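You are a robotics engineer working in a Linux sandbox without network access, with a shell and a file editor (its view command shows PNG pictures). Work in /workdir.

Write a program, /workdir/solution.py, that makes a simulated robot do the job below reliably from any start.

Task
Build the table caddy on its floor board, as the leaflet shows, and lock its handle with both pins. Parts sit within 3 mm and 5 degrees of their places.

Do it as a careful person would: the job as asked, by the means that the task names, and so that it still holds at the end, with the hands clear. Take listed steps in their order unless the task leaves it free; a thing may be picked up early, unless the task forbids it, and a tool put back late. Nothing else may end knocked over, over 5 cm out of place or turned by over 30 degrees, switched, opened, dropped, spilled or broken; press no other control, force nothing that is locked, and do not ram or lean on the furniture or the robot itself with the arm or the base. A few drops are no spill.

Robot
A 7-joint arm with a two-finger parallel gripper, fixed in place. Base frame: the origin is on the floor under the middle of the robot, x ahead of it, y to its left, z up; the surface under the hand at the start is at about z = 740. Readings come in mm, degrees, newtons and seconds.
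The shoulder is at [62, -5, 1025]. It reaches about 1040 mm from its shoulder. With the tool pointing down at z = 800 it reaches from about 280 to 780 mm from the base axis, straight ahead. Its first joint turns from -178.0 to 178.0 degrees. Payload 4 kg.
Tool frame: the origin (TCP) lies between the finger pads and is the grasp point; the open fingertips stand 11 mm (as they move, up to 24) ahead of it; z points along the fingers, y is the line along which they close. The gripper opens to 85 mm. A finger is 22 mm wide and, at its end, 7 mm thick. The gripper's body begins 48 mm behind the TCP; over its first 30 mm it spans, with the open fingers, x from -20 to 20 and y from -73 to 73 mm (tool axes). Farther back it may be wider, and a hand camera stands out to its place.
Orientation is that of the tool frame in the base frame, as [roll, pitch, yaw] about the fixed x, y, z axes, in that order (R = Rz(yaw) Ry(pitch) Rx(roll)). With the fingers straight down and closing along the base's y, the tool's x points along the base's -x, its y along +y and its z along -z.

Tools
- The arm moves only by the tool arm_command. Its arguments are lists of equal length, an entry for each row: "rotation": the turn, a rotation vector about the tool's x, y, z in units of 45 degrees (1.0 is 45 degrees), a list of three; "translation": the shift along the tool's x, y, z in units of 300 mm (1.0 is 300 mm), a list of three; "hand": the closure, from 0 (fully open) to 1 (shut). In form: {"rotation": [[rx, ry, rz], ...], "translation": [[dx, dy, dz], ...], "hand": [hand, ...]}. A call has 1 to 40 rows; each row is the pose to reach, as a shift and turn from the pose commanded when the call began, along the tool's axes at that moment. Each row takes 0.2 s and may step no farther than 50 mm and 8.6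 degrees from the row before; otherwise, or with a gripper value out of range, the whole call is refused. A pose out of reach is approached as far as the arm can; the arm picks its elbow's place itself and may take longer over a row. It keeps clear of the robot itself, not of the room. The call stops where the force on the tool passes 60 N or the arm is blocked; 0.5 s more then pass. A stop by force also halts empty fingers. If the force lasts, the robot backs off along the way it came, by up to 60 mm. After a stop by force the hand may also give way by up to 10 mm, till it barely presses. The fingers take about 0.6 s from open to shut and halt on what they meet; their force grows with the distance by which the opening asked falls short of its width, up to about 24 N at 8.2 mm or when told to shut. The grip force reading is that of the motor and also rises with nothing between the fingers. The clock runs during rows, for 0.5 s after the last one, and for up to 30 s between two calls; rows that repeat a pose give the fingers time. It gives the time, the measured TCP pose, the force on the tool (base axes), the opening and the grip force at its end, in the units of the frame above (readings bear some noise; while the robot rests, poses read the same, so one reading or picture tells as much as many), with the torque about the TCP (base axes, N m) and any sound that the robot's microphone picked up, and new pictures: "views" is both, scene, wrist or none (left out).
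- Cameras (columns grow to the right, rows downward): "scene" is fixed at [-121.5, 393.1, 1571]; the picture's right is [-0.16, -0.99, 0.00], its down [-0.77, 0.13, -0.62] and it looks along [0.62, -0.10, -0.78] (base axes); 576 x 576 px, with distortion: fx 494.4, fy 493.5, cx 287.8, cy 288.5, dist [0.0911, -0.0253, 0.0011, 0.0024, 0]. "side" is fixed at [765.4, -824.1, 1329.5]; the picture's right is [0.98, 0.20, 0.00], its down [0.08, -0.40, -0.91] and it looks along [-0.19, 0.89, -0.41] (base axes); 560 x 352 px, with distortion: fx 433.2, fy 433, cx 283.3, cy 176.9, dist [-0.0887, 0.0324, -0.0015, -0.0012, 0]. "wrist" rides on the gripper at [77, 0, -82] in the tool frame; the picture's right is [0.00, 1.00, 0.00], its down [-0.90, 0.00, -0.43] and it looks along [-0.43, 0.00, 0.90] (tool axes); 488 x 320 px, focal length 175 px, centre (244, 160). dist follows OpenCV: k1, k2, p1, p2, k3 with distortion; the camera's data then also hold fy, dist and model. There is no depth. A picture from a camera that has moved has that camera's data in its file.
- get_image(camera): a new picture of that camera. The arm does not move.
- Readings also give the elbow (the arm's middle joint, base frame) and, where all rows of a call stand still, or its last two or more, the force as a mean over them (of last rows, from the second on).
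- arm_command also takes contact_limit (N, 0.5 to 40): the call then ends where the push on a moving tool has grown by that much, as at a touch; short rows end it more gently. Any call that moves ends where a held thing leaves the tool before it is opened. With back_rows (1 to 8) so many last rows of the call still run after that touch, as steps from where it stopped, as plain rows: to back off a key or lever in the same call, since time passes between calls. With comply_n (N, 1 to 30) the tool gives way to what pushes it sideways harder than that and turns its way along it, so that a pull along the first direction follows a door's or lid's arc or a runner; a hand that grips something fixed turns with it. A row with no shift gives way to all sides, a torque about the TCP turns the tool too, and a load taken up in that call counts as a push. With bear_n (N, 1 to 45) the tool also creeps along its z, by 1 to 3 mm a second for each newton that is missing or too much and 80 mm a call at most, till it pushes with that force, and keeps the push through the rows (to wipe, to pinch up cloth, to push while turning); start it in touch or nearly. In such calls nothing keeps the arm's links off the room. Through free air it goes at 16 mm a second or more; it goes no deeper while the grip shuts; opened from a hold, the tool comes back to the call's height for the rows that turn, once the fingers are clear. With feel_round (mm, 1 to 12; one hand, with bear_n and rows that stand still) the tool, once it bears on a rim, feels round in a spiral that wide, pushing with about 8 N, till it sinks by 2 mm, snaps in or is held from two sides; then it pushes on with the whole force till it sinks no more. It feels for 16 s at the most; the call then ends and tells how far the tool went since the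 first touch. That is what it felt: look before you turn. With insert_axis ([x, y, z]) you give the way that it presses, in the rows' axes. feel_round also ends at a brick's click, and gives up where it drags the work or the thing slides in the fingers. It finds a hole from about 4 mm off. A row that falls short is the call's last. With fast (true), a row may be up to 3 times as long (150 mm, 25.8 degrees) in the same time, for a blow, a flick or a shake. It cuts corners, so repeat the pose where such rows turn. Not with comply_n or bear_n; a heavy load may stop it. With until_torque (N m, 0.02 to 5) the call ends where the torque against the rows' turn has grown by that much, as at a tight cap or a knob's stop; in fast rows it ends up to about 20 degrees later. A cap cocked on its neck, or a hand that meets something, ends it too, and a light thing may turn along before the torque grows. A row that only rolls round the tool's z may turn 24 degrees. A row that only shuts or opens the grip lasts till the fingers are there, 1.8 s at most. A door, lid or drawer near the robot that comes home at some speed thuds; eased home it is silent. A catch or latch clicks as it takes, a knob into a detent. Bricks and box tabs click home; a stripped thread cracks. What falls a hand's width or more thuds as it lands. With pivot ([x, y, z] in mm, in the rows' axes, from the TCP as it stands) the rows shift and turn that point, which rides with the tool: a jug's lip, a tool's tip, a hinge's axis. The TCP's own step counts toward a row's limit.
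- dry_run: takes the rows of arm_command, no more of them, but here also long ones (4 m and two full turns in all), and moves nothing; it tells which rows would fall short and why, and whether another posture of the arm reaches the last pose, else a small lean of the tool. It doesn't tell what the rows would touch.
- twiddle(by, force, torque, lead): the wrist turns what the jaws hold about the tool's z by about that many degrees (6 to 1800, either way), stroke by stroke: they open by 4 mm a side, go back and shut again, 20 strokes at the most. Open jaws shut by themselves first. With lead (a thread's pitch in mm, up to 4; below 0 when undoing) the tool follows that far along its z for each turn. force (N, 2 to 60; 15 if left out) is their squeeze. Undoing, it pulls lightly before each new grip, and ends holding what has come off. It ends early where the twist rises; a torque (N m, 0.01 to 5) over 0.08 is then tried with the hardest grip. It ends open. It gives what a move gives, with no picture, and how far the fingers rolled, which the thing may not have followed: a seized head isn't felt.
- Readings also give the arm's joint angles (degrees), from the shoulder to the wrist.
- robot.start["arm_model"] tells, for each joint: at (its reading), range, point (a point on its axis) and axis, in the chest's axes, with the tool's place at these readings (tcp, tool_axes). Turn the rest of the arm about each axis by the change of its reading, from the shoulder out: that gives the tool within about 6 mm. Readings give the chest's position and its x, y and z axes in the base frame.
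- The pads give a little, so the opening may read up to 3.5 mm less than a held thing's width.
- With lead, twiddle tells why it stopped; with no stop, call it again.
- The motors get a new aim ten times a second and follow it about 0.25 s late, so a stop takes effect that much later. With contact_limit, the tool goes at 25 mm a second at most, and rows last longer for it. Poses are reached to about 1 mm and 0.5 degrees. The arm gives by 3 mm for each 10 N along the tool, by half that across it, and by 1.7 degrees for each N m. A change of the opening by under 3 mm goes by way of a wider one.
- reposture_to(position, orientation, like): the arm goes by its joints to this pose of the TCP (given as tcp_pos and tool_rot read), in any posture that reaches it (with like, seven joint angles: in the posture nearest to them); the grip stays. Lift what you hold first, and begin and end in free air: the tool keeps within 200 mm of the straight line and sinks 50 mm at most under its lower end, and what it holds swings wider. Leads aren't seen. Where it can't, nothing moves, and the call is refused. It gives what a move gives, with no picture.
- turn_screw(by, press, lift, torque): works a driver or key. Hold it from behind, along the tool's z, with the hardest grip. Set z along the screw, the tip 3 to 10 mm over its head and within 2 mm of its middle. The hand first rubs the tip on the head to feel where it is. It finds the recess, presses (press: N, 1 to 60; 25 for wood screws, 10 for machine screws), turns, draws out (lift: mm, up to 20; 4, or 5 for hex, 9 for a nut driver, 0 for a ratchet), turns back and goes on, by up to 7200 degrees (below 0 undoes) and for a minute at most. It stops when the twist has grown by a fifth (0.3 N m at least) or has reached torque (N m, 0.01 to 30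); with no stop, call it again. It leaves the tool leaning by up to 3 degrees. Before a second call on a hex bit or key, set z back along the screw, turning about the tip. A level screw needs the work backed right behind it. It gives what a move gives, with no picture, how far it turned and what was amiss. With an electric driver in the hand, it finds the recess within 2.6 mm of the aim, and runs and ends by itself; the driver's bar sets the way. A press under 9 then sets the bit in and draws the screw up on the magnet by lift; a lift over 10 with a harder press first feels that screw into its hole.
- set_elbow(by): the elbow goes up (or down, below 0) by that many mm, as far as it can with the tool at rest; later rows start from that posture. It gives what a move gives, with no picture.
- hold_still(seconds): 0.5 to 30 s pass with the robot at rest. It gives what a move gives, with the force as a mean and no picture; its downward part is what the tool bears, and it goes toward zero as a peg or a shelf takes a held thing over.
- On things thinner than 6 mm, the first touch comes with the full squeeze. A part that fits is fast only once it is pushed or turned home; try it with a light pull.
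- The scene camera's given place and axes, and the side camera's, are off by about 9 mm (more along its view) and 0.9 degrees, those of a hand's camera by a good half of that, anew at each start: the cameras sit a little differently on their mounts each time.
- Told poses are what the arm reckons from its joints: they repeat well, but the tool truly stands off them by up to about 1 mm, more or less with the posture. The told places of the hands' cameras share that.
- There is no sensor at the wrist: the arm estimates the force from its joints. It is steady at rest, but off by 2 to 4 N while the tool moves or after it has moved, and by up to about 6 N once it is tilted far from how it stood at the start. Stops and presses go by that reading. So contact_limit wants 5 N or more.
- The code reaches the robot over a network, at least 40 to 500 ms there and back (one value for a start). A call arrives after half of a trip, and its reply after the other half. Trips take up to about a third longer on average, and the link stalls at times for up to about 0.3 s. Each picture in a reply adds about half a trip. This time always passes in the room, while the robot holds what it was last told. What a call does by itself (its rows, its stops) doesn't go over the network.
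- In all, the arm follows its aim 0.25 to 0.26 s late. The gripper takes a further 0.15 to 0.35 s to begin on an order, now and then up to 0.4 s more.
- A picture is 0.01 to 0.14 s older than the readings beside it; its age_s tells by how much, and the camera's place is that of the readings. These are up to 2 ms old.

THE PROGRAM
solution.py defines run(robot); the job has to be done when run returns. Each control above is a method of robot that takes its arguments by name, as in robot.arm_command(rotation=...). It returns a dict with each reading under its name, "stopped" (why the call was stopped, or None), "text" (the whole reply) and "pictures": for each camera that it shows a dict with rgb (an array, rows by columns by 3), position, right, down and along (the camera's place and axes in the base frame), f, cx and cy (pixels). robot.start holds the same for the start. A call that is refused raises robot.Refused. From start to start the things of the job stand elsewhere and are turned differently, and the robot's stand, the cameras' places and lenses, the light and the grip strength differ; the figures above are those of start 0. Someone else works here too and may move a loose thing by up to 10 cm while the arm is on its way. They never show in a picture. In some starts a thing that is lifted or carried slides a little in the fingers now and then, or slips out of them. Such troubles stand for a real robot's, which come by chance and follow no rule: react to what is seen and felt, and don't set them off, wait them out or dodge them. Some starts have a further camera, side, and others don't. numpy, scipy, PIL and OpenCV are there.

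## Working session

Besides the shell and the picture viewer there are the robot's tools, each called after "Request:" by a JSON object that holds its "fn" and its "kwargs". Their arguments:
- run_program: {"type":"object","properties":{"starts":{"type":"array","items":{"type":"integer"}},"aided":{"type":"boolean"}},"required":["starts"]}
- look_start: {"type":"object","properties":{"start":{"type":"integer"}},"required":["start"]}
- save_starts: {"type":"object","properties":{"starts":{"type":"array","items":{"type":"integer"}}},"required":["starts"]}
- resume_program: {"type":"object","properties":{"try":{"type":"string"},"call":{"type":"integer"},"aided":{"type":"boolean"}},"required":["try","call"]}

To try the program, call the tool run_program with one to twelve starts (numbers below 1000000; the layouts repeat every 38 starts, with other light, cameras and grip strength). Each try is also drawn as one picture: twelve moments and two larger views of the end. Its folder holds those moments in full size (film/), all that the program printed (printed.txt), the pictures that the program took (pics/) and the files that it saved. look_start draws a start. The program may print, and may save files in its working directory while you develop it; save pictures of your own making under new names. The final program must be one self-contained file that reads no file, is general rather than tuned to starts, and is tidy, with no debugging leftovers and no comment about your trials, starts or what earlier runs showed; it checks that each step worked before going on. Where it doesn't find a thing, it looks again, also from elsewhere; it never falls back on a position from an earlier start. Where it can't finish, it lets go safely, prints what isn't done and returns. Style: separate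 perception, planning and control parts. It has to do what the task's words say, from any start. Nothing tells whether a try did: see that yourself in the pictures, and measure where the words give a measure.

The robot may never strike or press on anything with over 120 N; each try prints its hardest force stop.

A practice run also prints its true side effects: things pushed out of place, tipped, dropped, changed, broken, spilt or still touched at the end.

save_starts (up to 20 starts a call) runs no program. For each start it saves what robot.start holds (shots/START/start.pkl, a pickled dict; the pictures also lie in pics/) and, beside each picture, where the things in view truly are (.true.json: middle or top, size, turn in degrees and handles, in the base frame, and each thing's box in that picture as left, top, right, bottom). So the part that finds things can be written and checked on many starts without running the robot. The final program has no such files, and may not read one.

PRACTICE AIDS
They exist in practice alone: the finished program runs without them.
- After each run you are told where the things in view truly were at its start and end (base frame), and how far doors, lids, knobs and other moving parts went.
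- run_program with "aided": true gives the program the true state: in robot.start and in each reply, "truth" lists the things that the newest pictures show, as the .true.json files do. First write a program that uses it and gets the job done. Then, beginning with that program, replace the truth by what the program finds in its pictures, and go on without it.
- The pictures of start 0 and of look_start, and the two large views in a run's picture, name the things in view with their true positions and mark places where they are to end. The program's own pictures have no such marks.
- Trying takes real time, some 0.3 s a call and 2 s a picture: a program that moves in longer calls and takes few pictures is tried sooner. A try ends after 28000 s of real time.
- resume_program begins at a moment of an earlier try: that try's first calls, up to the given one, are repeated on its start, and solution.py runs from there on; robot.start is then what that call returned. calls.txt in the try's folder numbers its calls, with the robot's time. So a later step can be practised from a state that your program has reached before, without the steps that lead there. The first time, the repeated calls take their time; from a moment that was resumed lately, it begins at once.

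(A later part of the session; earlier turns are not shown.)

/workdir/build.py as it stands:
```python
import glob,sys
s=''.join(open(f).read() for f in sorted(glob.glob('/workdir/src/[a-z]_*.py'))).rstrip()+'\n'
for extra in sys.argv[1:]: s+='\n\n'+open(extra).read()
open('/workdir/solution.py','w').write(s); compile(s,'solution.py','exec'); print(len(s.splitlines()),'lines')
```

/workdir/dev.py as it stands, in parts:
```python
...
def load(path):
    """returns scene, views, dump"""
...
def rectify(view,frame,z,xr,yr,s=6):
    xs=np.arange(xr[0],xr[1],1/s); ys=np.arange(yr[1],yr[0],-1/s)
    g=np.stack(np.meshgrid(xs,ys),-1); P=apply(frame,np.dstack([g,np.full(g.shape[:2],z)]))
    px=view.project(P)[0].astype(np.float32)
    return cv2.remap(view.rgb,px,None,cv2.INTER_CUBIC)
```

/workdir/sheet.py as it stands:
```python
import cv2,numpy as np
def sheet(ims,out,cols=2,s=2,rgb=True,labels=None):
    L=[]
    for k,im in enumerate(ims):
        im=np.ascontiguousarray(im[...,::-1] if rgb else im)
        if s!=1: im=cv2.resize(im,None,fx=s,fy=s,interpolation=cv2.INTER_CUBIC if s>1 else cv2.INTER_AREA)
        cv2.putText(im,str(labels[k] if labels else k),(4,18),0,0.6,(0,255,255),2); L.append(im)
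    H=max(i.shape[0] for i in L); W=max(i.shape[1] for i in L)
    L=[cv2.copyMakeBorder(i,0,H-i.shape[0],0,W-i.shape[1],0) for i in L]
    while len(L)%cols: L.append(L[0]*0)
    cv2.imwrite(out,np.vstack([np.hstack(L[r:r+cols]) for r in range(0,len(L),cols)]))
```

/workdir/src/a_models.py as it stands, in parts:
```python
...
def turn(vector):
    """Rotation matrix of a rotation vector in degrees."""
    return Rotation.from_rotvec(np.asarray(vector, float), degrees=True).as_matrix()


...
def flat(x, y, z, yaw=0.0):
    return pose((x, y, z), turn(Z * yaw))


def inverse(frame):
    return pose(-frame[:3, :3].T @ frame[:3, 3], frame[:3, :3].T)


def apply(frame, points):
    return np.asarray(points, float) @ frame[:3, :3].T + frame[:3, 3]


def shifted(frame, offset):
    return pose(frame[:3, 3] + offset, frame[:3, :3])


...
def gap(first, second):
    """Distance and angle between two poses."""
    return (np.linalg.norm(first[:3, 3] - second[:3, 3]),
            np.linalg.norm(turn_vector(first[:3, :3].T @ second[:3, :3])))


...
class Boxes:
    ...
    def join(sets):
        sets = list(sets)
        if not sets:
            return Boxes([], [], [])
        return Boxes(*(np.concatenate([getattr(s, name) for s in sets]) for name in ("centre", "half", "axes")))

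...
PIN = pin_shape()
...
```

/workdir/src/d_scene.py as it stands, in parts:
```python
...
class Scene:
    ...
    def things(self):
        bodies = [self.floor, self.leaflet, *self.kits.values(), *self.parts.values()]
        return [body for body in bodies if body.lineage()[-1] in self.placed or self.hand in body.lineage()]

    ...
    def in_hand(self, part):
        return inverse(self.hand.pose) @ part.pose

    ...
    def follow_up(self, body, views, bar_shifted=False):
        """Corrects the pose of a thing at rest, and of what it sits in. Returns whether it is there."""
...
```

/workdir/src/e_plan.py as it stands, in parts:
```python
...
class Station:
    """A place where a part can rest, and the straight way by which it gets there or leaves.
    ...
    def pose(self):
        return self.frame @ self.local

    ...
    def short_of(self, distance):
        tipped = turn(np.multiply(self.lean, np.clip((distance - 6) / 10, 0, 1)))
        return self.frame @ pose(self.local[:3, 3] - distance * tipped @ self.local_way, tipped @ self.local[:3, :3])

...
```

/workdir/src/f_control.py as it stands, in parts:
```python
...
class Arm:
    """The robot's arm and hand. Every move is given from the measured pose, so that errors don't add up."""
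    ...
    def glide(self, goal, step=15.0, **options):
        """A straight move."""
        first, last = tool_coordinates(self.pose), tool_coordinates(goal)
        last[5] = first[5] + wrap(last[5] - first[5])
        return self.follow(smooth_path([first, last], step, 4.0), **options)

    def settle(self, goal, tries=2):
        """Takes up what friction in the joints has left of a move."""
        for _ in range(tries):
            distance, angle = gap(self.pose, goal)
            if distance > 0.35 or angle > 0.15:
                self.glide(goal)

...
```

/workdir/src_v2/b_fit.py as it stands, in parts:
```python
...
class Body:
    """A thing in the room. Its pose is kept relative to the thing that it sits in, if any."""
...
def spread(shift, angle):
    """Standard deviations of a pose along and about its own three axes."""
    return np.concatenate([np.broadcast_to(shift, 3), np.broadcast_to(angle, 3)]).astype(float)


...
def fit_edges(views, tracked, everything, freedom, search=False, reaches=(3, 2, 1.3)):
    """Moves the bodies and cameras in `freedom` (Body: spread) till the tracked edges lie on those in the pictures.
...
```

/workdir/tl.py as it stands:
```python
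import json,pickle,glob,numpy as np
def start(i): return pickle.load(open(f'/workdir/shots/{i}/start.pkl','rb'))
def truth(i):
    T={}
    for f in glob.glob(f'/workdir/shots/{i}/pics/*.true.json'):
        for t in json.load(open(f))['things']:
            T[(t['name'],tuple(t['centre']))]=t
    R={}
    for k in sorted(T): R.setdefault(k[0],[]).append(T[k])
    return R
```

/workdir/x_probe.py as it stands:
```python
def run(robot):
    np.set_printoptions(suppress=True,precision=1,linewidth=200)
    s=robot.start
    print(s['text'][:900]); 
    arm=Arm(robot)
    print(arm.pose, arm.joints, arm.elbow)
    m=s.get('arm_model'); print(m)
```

View /workdir/v/a.jpg

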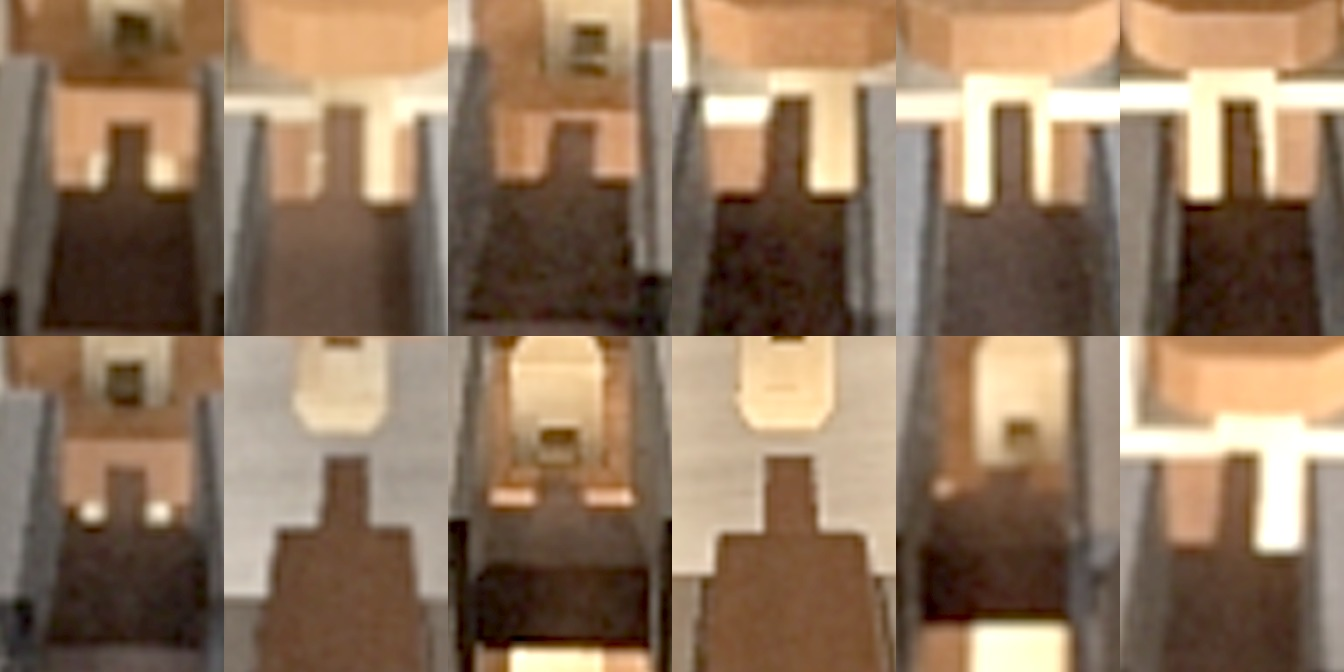

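```bash
cd /workdir && cat > mkprobe.py <<'E'
from dev import *
run,call,name,x=sys.argv[1],int(sys.argv[2]),sys.argv[3],float(sys.argv[4])
sc,views,d=load(f'runs/{run}/d{call:03d}_up.pkl'); sc.follow_up(sc.bar,views)
p=sc.B[name]; seat=min((sc.bar.pose@flat(x,0,8,90)@t for t in PIN.twins),key=lambda s:gap(s,p.pose)[1])
open('x_probe.py','w').write(f'''
def run(robot):
    arm=Arm(robot); arm.closure=1.0
    seat=np.array({seat.tolist()}); inh=np.array({sc.in_hand(p).tolist()}); bar=np.array({sc.bar.pose.tolist()})
    st=Station(inverse(bar)@seat,Body('b',None,bar),depth=24,lean=Y*{5*np.sign(x)})
    out={{}}
    G=np.arange(-3,4)*0.8
    for a,b in sorted(itertools.product(G,G),key=lambda q:-np.hypot(*q)):
        off=bar[:3,:3]@(a*{np.sign(x)},b,0)
        T=lambda d: shifted(st.short_of(d)@inverse(inh),off)
        arm.glide(T(26.5),step=3); arm.settle(T(26.5)); arm.glide(T(19),step=5,contact_limit=6)
        tip=apply(inverse(bar)@arm.pose@inh,(0,0,-24)); out[a,b]=8-tip[2]; arm.glide(T(27),step=4)
    print('rows outward, cols across')
    for a in G: print(f'{{a:4.1f}}',' '.join(f'{{out[a,b]:4.1f}}' for b in G))
''')
E
python mkprobe.py 012_start24 384 "pin 1" 106 && python build.py x_probe.py
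```

```text
1979 lines
```

Request:
{"fn": "resume_program", "kwargs": {"try": "012_start24", "call": 384}}

```text
start 24: the program ran to its end; ended at 974 s after 242 calls; force stops 0; side effects: caddy pin is still touched; picture: runs/013_start24/film.png
truly, at the start (base frame, mm): caddy floor middle [427.0, 460.0, 748.0], turned 42.0 degrees; end board middle [195.0, 652.0, 845.0], turned 43.0 degrees; side rail middle [666.0, 195.0, 767.0], turned 32.0 degrees; end board middle [240.0, 605.0, 845.0], turned 43.0 degrees; side rail middle [697.0, 146.0, 767.0], turned 32.0 degrees; short divider middle [121.0, 541.0, 767.0], turned -47.0 degrees; handle bar middle [545.0, 278.0, 756.0], turned -112.0 degrees; locking pin middle [208.0, 485.0, 779.0], turned -47.0 degrees; locking pin middle [266.0, 540.0, 779.0], turned -47.0 degrees; parts board middle [204.0, 577.0, 757.0], turned -47.0 degrees
truly, at the end (base frame, mm): caddy floor middle [428.0, 461.0, 748.0], turned 42.0 degrees; end board middle [497.0, 524.0, 834.0], turned -47.0 degrees; side rail middle [456.0, 429.0, 798.0], turned 43.0 degrees; end board middle [358.0, 396.0, 834.0], turned 132.0 degrees; side rail middle [399.0, 491.0, 798.0], turned 43.0 degrees; short divider middle [428.0, 460.0, 798.0], turned 132.0 degrees; handle bar middle [425.0, 459.0, 901.0], turned -138.0 degrees; locking pin middle [508.0, 533.0, 937.0], turned -137.0 degrees; locking pin middle [266.0, 540.0, 779.0], turned -47.0 degrees; caddy leaflet middle [649.0, 616.0, 873.0], turned -44.0 degrees; parts board middle [204.0, 577.0, 757.0], turned -47.0 degrees; parts board middle [659.0, 208.0, 750.0], turned -58.0 degrees
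rows outward, cols across
-2.4  1.3  1.1  1.2  5.0  4.7  4.6  1.1
-1.6  1.0  1.2  1.2  0.9  5.2  5.3  1.0
-0.8  1.2  1.3  1.1  1.2  1.0  1.1  1.2
 0.0  1.0  1.2  1.2  1.1  1.2  1.0  1.1
 0.8  1.2  1.3  1.1  1.1  1.1  1.2  1.2
 1.6  1.3  1.1  1.2  1.1  1.0  1.3  1.1
 2.4  1.2  1.4  1.1  1.1  1.1  1.1  1.1
```

```bash
cd /workdir && cat > t21.py <<'E'
from dev import *
ims=[]
for run in (0,2,3,4,15,19,24):
    n=0
    for f in sorted(glob.glob(f'runs/012_start{run}/d*_up.pkl')):
        d=pickle.load(open(f,'rb'))
        if d['extra']!='handle bar' or d['state']['bodies']['handle bar'][1]!='floor board': continue
        sc,views,d=load(f); v=views[0]
        if any(p.parent is sc.grip for p in sc.parts.values()) or abs(sc.bar.local[0,3])>5: continue
        sc.follow_up(sc.bar,views,True)
        fit_edges([v],[sc.bar],sc.things(),{sc.bar:spread((1,1,0.2),(0.1,0.1,0.3))})
        B=sc.bar.pose
        if B[2,2]<0: B=B@pose(rotation=turn(X*180))
        if apply(inverse(B),v.pose[:3,3])[0]<0: B=B@flat(0,0,0,180)
        print(run,f[-12:],apply(inverse(B),v.pose[:3,3]))
        im=rectify(v,B,8,(84,132),(-12,12),9)
        for x in (89,101,102.7,109.3,121,125): cv2.line(im,(int((x-84)*9),0),(int((x-84)*9),30),(0,255,0),1); cv2.line(im,(int((x-84)*9),186),(int((x-84)*9),216),(0,255,0),1)
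        ims.append(im); break
    for f in sorted(glob.glob(f'runs/012_start{run}/d*_up.pkl')):
        d=pickle.load(open(f,'rb'))
        if d['extra']!='handle bar' or d['state']['bodies']['handle bar'][1] is not None: continue
        sc,views,d=load(f); v=views[0]; sc.follow_up(sc.bar,views)
        B=sc.bar.pose
        if abs(B[2,2])<0.9: continue
        if B[2,2]<0: B=B@pose(rotation=turn(X*180))
        if apply(inverse(B),v.pose[:3,3])[0]<0: B=B@flat(0,0,0,180)
        print(run,f[-12:],apply(inverse(B),v.pose[:3,3]))
        im=rectify(v,B,8,(84,132),(-12,12),9)
        for x in (102.7,109.3,121,125): cv2.line(im,(int((x-84)*9),0),(int((x-84)*9),70),(0,255,0),1); cv2.line(im,(int((x-84)*9),146),(int((x-84)*9),216),(0,255,0),1)
        ims.append(im); break
ims=ims[:12]; ims+=[ims[0]*0]*(12-len(ims))
cv2.imwrite('v/a.jpg',np.vstack([np.hstack(ims[i:i+3]) for i in (0,3,6,9)])[...,::-1],[1,90])
E
python t21.py
```

```text
0 /d297_up.pkl [123.77  -2.65 149.33]
0 /d214_up.pkl [ 19.77  -1.05 147.94]
2 /d351_up.pkl [127.55  -5.22 142.14]
2 /d209_up.pkl [ 16.08  -4.18 146.15]
3 /d266_up.pkl [139.39   2.99 132.14]
3 /d190_up.pkl [ 21.76   2.04 147.49]
4 /d263_up.pkl [131.1    1.22 150.15]
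4 /d192_up.pkl [ 37.77  -0.32 154.25]
15 /d286_up.pkl [ 88.35  -0.41 156.4 ]
15 /d216_up.pkl [ 15.41   3.2  145.39]
19 /d278_up.pkl [117.99  -4.76 150.75]
19 /d197_up.pkl [ 29.11  -4.72 149.45]
24 /d336_up.pkl [133.84  -2.88 134.72]
24 /d266_up.pkl [ 22.41  -2.02 139.3 ]
```

View /workdir/v/a.jpg

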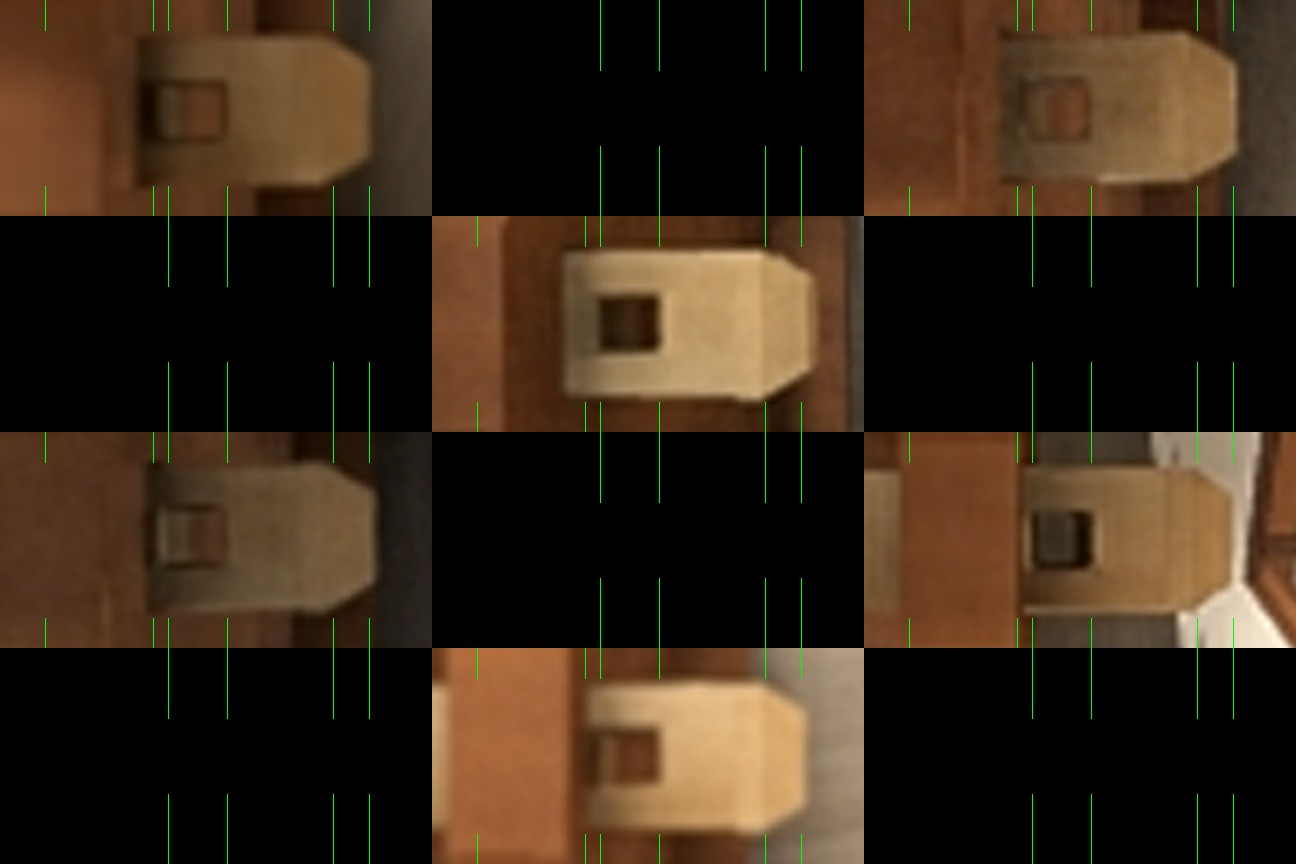

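```bash
cd /workdir && ls && wc -l src/*.py && cat src/a_models.py
```

```text
build.py
dev.py
e1.py
e2.py
e3.py
ed.py
lg.sh
mkprobe.py
o1.txt
o2.txt
pics
rect.py
runs
sheet.py
shots
sim.py
solution.py
src
src_v1
src_v2
start0
summ.py
t1.py
t10.py
t10b.py
t11.py
t12.py
t13.py
t14.py
t15.py
t16.py
t17.py
t18.py
t19.py
t2.py
t20.py
t21.py
t3.py
t4.py
t5.py
t6.py
t7.py
t8.py
t9.py
tl.py
v
x_debug.py
x_probe.py
x_survey.py
   386 src/a_models.py
   251 src/b_fit.py
    95 src/c_find.py
   273 src/d_scene.py
   373 src/e_plan.py
   350 src/f_control.py
   235 src/g_job.py
  1963 total
"""Builds the table caddy: end boards, side rails, divider, handle bar and two pins.

Sections: geometry, models of the parts and of the hand, perception, planning, control, the job.
Lengths are in mm and angles in degrees; a pose is a 4 x 4 matrix in the robot's base frame.
"""
import contextlib
import functools
import itertools

import cv2
import numpy as np
from scipy.spatial import cKDTree
from scipy.spatial.transform import Rotation

# ======================================================================================
# Geometry
# ======================================================================================

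X, Y, Z = np.eye(3)


def turn(vector):
    """Rotation matrix of a rotation vector in degrees."""
    return Rotation.from_rotvec(np.asarray(vector, float), degrees=True).as_matrix()


def turn_vector(matrix):
    return Rotation.from_matrix(matrix).as_rotvec(degrees=True)


def pose(position=(0, 0, 0), rotation=None):
    result = np.eye(4)
    result[:3, 3] = position
    if rotation is not None:
        result[:3, :3] = rotation
    return result


def flat(x, y, z, yaw=0.0):
    return pose((x, y, z), turn(Z * yaw))


def inverse(frame):
    return pose(-frame[:3, :3].T @ frame[:3, 3], frame[:3, :3].T)


def apply(frame, points):
    return np.asarray(points, float) @ frame[:3, :3].T + frame[:3, 3]


def shifted(frame, offset):
    return pose(frame[:3, 3] + offset, frame[:3, :3])


def unit(vector):
    return vector / np.maximum(np.linalg.norm(vector, axis=-1, keepdims=True), 1e-9)


def bearing(vector):
    return np.degrees(np.arctan2(vector[1], vector[0]))


def wrap(angle):
    return (angle + 180.0) % 360.0 - 180.0


def gap(first, second):
    """Distance and angle between two poses."""
    return (np.linalg.norm(first[:3, 3] - second[:3, 3]),
            np.linalg.norm(turn_vector(first[:3, :3].T @ second[:3, :3])))


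def in_pad_plane(change):
    """What is left of a change of pose, in the tool's axes, once flat pads have closed on the thing."""
    return pose(change[:3, 3] * (1, 0, 1), turn(turn_vector(change[:3, :3]) * Y))


class Boxes:
    """A set of oriented boxes, for lines of sight and for clearances."""

    def __init__(self, centre, half, axes):
        self.centre = np.reshape(centre, (-1, 3)).astype(float)
        self.half = np.reshape(half, (-1, 3)).astype(float)
        self.axes = np.reshape(axes, (-1, 3, 3)).astype(float)

    @staticmethod
    def span(x, y, z):
        limits = np.sort(np.array([x, y, z], float))
        return Boxes(limits.mean(1), (limits[:, 1] - limits[:, 0]) / 2, np.eye(3))

    @staticmethod
    def beam(start, end, side, half_side, half_other, overhang=0.0):
        """A box from one point to another, with one of its cross axes along `side`."""
        start, end = np.asarray(start, float), np.asarray(end, float)
        along = unit(end - start)
        other = unit(np.cross(along, side))
        axes = np.column_stack([np.cross(other, along), other, along])
        return Boxes((start + end) / 2, (half_side, half_other, np.linalg.norm(end - start) / 2 + overhang), axes)

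    @staticmethod
    def join(sets):
        sets = list(sets)
        if not sets:
            return Boxes([], [], [])
        return Boxes(*(np.concatenate([getattr(s, name) for s in sets]) for name in ("centre", "half", "axes")))

    def subset(self, chosen):
        return Boxes(self.centre[chosen], self.half[chosen], self.axes[chosen])

    def moved(self, frame):
        return Boxes(apply(frame, self.centre), self.half, frame[:3, :3] @ self.axes)

    def grown(self, margin):
        return Boxes(self.centre, self.half + margin, self.axes)

    def corners(self):
        signs = np.array(list(itertools.product((-1, 1), repeat=3)))
        return (self.centre[:, None] + np.einsum("bij,bkj->bki", self.axes, signs * self.half[:, None])).reshape(-1, 3)

    def distance_to(self, points):
        """Signed distance of each point to the nearest box (negative inside)."""
        excess = np.abs(np.einsum("pbi,bij->pbj", points[:, None] - self.centre, self.axes)) - self.half
        return (np.linalg.norm(np.maximum(excess, 0), axis=2) + np.minimum(excess.max(2), 0)).min(1)

    def hide(self, eye, points):
        """For each point, whether a box lies between it and the eye."""
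        hidden = np.zeros(len(points), bool)
        rays = points - eye
        length = np.linalg.norm(rays, axis=1)
        offset = self.centre - eye
        along = offset @ (rays / length[:, None]).T
        radius = np.linalg.norm(self.half, axis=1)[:, None]
        near = ((offset ** 2).sum(1)[:, None] - along ** 2 < radius ** 2) & (along - radius < length)
        box, ray = np.nonzero(near)
        origin = np.einsum("bi,bij->bj", -offset, self.axes)[box]
        step = np.einsum("ni,nij->nj", rays[ray], self.axes[box])
        step[np.abs(step) < 1e-9] = 1e-9
        first, second = (-self.half[box] - origin) / step, (self.half[box] - origin) / step
        enter, leave = np.minimum(first, second).max(1), np.maximum(first, second).min(1)
        hidden[ray[(enter < leave) & (enter < 1 - 0.5 / length[ray]) & (leave > 0)]] = True
        return hidden

    def clearance(self, other, enough=40.0):
        """A lower bound of the distance between two sets (separating axes), capped at `enough`."""
        offset = other.centre - self.centre[:, None]
        reach = np.linalg.norm(self.half, axis=1)[:, None] + np.linalg.norm(other.half, axis=1)
        i, j = np.nonzero(np.linalg.norm(offset, axis=2) - reach < enough)
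        if len(i) == 0:
            return enough
        a, b = self.axes[i].transpose(0, 2, 1), other.axes[j].transpose(0, 2, 1)
        crossed = np.cross(a[:, :, None], b[:, None]).reshape(-1, 9, 3)
        size = np.linalg.norm(crossed, axis=2, keepdims=True)
        axes = np.concatenate([a, b, np.where(size > 0.05, crossed / np.maximum(size, 0.05), a[:, :1])], axis=1)
        apart = (np.abs(axes @ offset[i, j][..., None]) - np.abs(axes @ self.axes[i]) @ self.half[i][..., None]
                 - np.abs(axes @ other.axes[j]) @ other.half[j][..., None])
        return min(enough, apart.max(1).min())


# ======================================================================================
# Models
# ======================================================================================

TABLE_Z = 740.0
TABLE = Boxes.span((-2000, 2000), (-2000, 2000), (TABLE_Z - 50, TABLE_Z))
SLOT_X = 95.0          # end boards from the middle of the floor
RAIL_Y = 42.0          # side rails from the middle of the floor
RAIL_Z = 42.0          # middle of rails and divider above the floor
HOLE_Z = 145.0         # the handle's axis above the floor
END_TOP = 171.0
TENON = 15.4
PIN_X = 106.0          # pin holes from the middle of the handle bar
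PIN_SHANK = 24.0
PIN_HEAD = 32.0
LEAFLET_LEAN = 28.5
LEAFLET_HEIGHT = 301.0


class Shape:
    """A rigid thing: its edges (two ends, two face normals), its solid boxes and its wood."""

    def __init__(self, wood, edges, boxes, twins=()):
        self.wood = wood
        self.edges = np.array(edges, float).reshape(-1, 4, 3)
        self.boxes = Boxes.join(boxes)
        self.twins = [np.eye(4)] + [pose(rotation=turn(axis * 180)) for axis in twins]
        self.corners = self.boxes.corners()
        self.low, self.high = self.corners.min(0), self.corners.max(0)
        self.middle = (self.low + self.high) / 2


def prism_edges(outline, half, frame=np.eye(4)):
    """Edges of an x-z outline (anticlockwise; clockwise for a hole) drawn out along y."""
    points = np.array([(x, 0.0, z) for x, z in outline])
    following = np.roll(points, -1, axis=0)
    normals = unit(np.cross(Y, following - points))
    edges = []
    for i, (a, b, normal) in enumerate(zip(points, following, normals)):
        edges += [(a + side * half * Y, b + side * half * Y, normal, side * Y) for side in (-1, 1)]
        if normal @ normals[i - 1] < 0.9:
            edges.append((a - half * Y, a + half * Y, normal, normals[i - 1]))
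    return [(*apply(frame, edge[:2]), *(np.array(edge[2:]) @ frame[:3, :3].T)) for edge in edges]


def post_edges(rings, frame=np.eye(4)):
    """Edges of a stack of rectangles (half x, half y, z), lowest first."""
    signs = np.array([(1, -1), (1, 1), (-1, 1), (-1, -1)])
    points = np.array([[(sx * hx, sy * hy, z) for sx, sy in signs] for hx, hy, z in rings], float)
    sides = unit(np.cross(np.roll(points, -1, axis=1)[:-1] - points[:-1], points[1:] - points[:-1]))
    faces = np.concatenate([np.tile(-Z, (1, 4, 1)), sides, np.tile(Z, (1, 4, 1))])
    edges = []
    for level, i in itertools.product(range(len(rings)), range(4)):
        edges.append((points[level, i], points[level, (i + 1) % 4], faces[level, i], faces[level + 1, i]))
        if level:
            edges.append((points[level - 1, i], points[level, i], faces[level, i], faces[level, i - 1]))
    return [(*apply(frame, edge[:2]), *(np.array(edge[2:]) @ frame[:3, :3].T)) for edge in edges]


def mirrored(right_half):
    return list(right_half) + [(-x, z) for x, z in reversed(right_half)]


def opening(x, z, half_x, half_z):
    return [(x - half_x, z - half_z), (x - half_x, z + half_z), (x + half_x, z + half_z), (x + half_x, z - half_z)]


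def both_sides(x, y, z):
    return [Boxes.span(np.multiply(x, side), y, z) for side in (-1, 1)]


def floor_shape():
    """Origin in the middle of the top face; x is the long way."""
    lying = pose((0, 0, -8), turn(X * 90))
    edges = prism_edges(mirrored([(120, -56), (120, 56)]), 8, lying)
    for side in (-1, 1):
        rim = prism_edges(opening(side * SLOT_X, 0, 6.3, 20.3), 8, lying)
        edges += [edge for edge in rim if min(edge[0][2], edge[1][2]) > -1]
    z = (-16, 0)
    boxes = [Boxes.span((-88.7, 88.7), (-56, 56), z), Boxes.span((-120, 120), (20.3, 56), z),
             Boxes.span((-120, 120), (-56, -20.3), z), *both_sides((101.3, 120), (-56, 56), z)]
    return Shape("orange", edges, boxes, [Z])


def end_board_shape():
    """Origin in the middle of the shoulder line above the tenon; y is the thickness."""
    outline = mirrored([(20, -TENON), (20, 0), (56, 0), (56, 60), (47.4, 60), (46.35, 59), (46.35, 42), (37.65, 42),
                        (37.65, 59), (36.6, 60), (33, 60), (20, 115), (20, 158), (17, 166), (10, END_TOP)])
    edges = [edge for edge in prism_edges(outline, 6) if max(edge[0][2], edge[1][2]) > -0.1
             and min(edge[0][2], edge[1][2]) > -0.1]
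    edges += post_edges([(19, 4.5, -TENON), (20, 6, 1.8 - TENON), (20, 6, 0)])[:-8]
    edges += [(np.array([sx * 20, sy * 6, 1.8 - TENON]), np.array([sx * 20, sy * 6, 0]), sx * X, sy * Y)
              for sx in (-1, 1) for sy in (-1, 1)]
    edges += prism_edges(opening(0, HOLE_Z, 8.5, 8.5), 6)
    y = (-6, 6)
    boxes = [Boxes.span((-20, 20), y, (1.8 - TENON, HOLE_Z - 8.5)), Boxes.span((-19, 19), (-4.5, 4.5), (-TENON, 0)),
             Boxes.span((-56, 56), y, (0, 42)), Boxes.span((-37.6, 37.6), y, (42, 59.6)),
             Boxes.span((-16.5, 16.5), y, (HOLE_Z + 8.5, 166)), Boxes.span((-10, 10), y, (166, END_TOP)),
             *both_sides((46.4, 56), y, (42, 59.8)), *both_sides((8.5, 20), y, (HOLE_Z - 8.5, 158.5))]
    boxes += [Boxes.beam((side * 26.2, 0, 58.4), (side * 13.2, 0, 113.4), Y, 6, 7) for side in (-1, 1)]
    return Shape("orange", edges, boxes, [Z])


def slat_shape(half_length, notch_x, notch_half, top_notch):
    """A side rail or the divider. Origin in its middle; y is the thickness; the two notches face down."""
    inner, outer = notch_x - notch_half, notch_x + notch_half
    half = [(inner - 1.2, -18), (inner, -16.8), (inner, 0), (outer, 0), (outer, -16.8), (outer + 1.2, -18),
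            (half_length, -18), (half_length, 14), (half_length - 4, 18)]
    if top_notch:
        half += [(top_notch + 1.2, 18), (top_notch, 16.8), (top_notch, 0)]
    y = (-4, 4)
    boxes = [Boxes.span((-inner, inner), y, (-18, 0)), *both_sides((outer, half_length), y, (-18, 14)),
             *both_sides((top_notch + 0.6 if top_notch else 0, half_length - 3.8), y, (0, 18))]
    return Shape("pale", prism_edges(mirrored(half), 4), boxes, [Z])


def bar_shape():
    """Origin in its middle; x is the long way and the pin holes run along z."""
    edges = post_edges([(5.5, 5.5, -125), (8, 8, -121), (8, 8, 121), (5.5, 5.5, 125)], pose(rotation=turn(Y * 90)))
    for side in (-1, 1):
        rim = prism_edges(opening(side * PIN_X, 0, 3.3, 3.3), 8, pose(rotation=turn(X * 90)))
        edges += [edge for edge in rim if abs(edge[0][2] - edge[1][2]) < 1]
    boxes = [Boxes.span((-121, 121), (-8, 8), (-8, 8)), Boxes.span((-125, 125), (-5.5, 5.5), (-5.5, 5.5))]
    return Shape("yellow", edges, boxes, [X, Y, Z])


def pin_shape():
    """Origin under the head; y is the thickness."""
    edges = post_edges([(7.9, 3.9, 0), (7.9, 3.9, PIN_HEAD)])
    edges += [edge for edge in post_edges([(2, 2, -PIN_SHANK), (3, 3, 2.5 - PIN_SHANK), (3, 3, 0)])
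              if min(edge[0][2], edge[1][2]) < -1]
    boxes = [Boxes.span((-7.9, 7.9), (-3.9, 3.9), (0, PIN_HEAD)), Boxes.span((-3, 3), (-3, 3), (2.5 - PIN_SHANK, 0)),
             Boxes.span((-2, 2), (-2, 2), (-PIN_SHANK, 0))]
    return Shape("dark", edges, boxes, [Z])


def parts_board_shape(holders):
    """Origin in the middle of the board's top; holders are blocks (x, y, half x, half y, height)."""
    edges = post_edges([(105, 135, -9), (105, 135, 0)])
    boxes = [Boxes.span((-105, 105), (-135, 135), (-9, 0))]
    for x, y, half_x, half_y, height in holders:
        edges += post_edges([(half_x, half_y, 0), (half_x, half_y, height)], pose((x, y, 0)))[4:]
        boxes.append(Boxes.span((x - half_x, x + half_x), (y - half_y, y + half_y), (0, height)))
    return Shape("board", edges, boxes)


def leaflet_shape():
    """Origin in the middle of the sheet's lower edge; the sheet leans back toward +y."""
    leaning = pose(rotation=turn(X * -LEAFLET_LEAN))
    edges = post_edges([(210, 0.5, 0), (210, 0.5, LEAFLET_HEIGHT)], leaning)
    edges = [edge for edge in edges if min(apply(inverse(leaning), edge[:2])[:, 1]) < 0]
    return Shape("paper", edges, [Boxes.span((-210, 210), (-0.5, 0.5), (0, LEAFLET_HEIGHT)).moved(leaning)])


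FLOOR = floor_shape()
END_BOARD = end_board_shape()
RAIL = slat_shape(116, SLOT_X, 6.35, 4.35)
DIVIDER = slat_shape(56, RAIL_Y, 4.35, 0)
BAR = bar_shape()
PIN = pin_shape()
LEAFLET = leaflet_shape()
END_KIT = parts_board_shape([(-60, 45, 18.9, 33, 17.9), (5, 45, 18.9, 33, 17.9), (70, -60, 11.7, 11.7, 26),
                             (70, 20, 11.7, 11.7, 26), (-30, -93.8, 20, 4, 12), (-30, -76.2, 20, 4, 12)])
RAIL_KIT = parts_board_shape([(x + side * 8.8, y, 4, 12, 12) for x in (15, 73) for y in (-60, 60) for side in (-1, 1)])
KITS = {"end kit": END_KIT, "rail kit": RAIL_KIT}

# Each part: its shape, the board that it is delivered on and its place there.
PARTS = {
    "end board 1": (END_BOARD, "end kit", flat(5, 45, 17.9, 90)),
    "end board 2": (END_BOARD, "end kit", flat(-60, 45, 17.9, 90)),
    "side rail 1": (RAIL, "rail kit", flat(15, 0, 18, 90)),
    "side rail 2": (RAIL, "rail kit", flat(73, 0, 18, 90)),
    "divider": (DIVIDER, "end kit", flat(-30, -85, 18, 0)),
    "pin 1": (PIN, "end kit", flat(70, -60, 26, 90)),
    "pin 2": (PIN, "end kit", flat(70, 20, 26, 90)),
}

# Where the leaflet puts the parts: the pins in the handle bar's frame, the others in the floor board's.
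SEATS = {
    END_BOARD: [flat(x, 0, 0, 90) for x in (-SLOT_X, SLOT_X)],
    RAIL: [flat(0, y, RAIL_Z) for y in (-RAIL_Y, RAIL_Y)],
    DIVIDER: [flat(0, 0, RAIL_Z, 90)],
    BAR: [flat(0, 0, HOLE_Z)],
    PIN: [flat(x, 0, 8, 90) for x in (-PIN_X, PIN_X)],
}

FULL_OPENING = 85.0
HAND_CAMERA = np.array([77.0, 0.0, -82.0])


def fingertip(width):
    """How far the fingertips stand ahead of the TCP at this opening."""
    return np.sqrt(57.15 ** 2 - (width / 2 - 5.7) ** 2) - 32.9


@functools.lru_cache(64)
def finger_boxes(width):
    """The two pads with their backs, in the tool frame."""
    tip, inner = fingertip(width), width / 2
    boxes = []
    for side in (-1, 1):
        y = side * np.array([inner, inner + 6.5])
        boxes += [Boxes.span((-11, 11), y, (tip - 37.5, tip - 2.5)), Boxes.span((-8.5, 8.5), y, (tip - 3, tip)),
                  Boxes.span((-7.5, 7.5), side * np.array([inner + 6.5, inner + 13.5]), (tip - 45, tip - 6))]
    return Boxes.join(boxes)


@functools.lru_cache(64)
def palm_boxes(width):
    """The finger links, the gripper's body, its cameras and the wrist, in the tool frame."""
    tip, inner, share = fingertip(width), width / 2, width / FULL_OPENING
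    boxes = [Boxes.span((-20, 20), (-24, 24), (-70, -48.5)), Boxes.span((-20, 20), (-43, 43), (-102, -64)),
             Boxes.span((-56, -34), (-18, 18), (-122, -83)), Boxes.span((35, 82), (-46, 46), (-170, -136)),
             Boxes((84, 0, -97), (13, 14, 13), turn(Y * -25.4)), Boxes.beam((35, 0, -122), (72, 0, -107), Y, 8, 5)]
    for yaw in (0, 45):
        boxes += [Boxes((0, 0, -150), (36, 36, 50), turn(Z * yaw)), Boxes((0, 0, -280), (43, 43, 80), turn(Z * yaw))]
    for side in (-1, 1):
        joint, heel = (0, side * (inner + 7), tip - 43), (0, side * (inner + 25), tip - 50)
        knuckle = (0, side * (56 + 22 * share - 15 * share ** 2), -65 - 23 * share)
        boxes += [Boxes.beam((0, side * 12.7, -76), joint, X, 18, 6, 4), Boxes.beam(joint, heel, X, 14, 6, 3),
                  Boxes.beam(heel, knuckle, X, 14, 6.5, 6), Boxes.beam((0, side * 31, -84), knuckle, X, 8, 9)]
    return Boxes.join(boxes)


def hand_boxes(width):
    return Boxes.join([finger_boxes(width), palm_boxes(width)])
```

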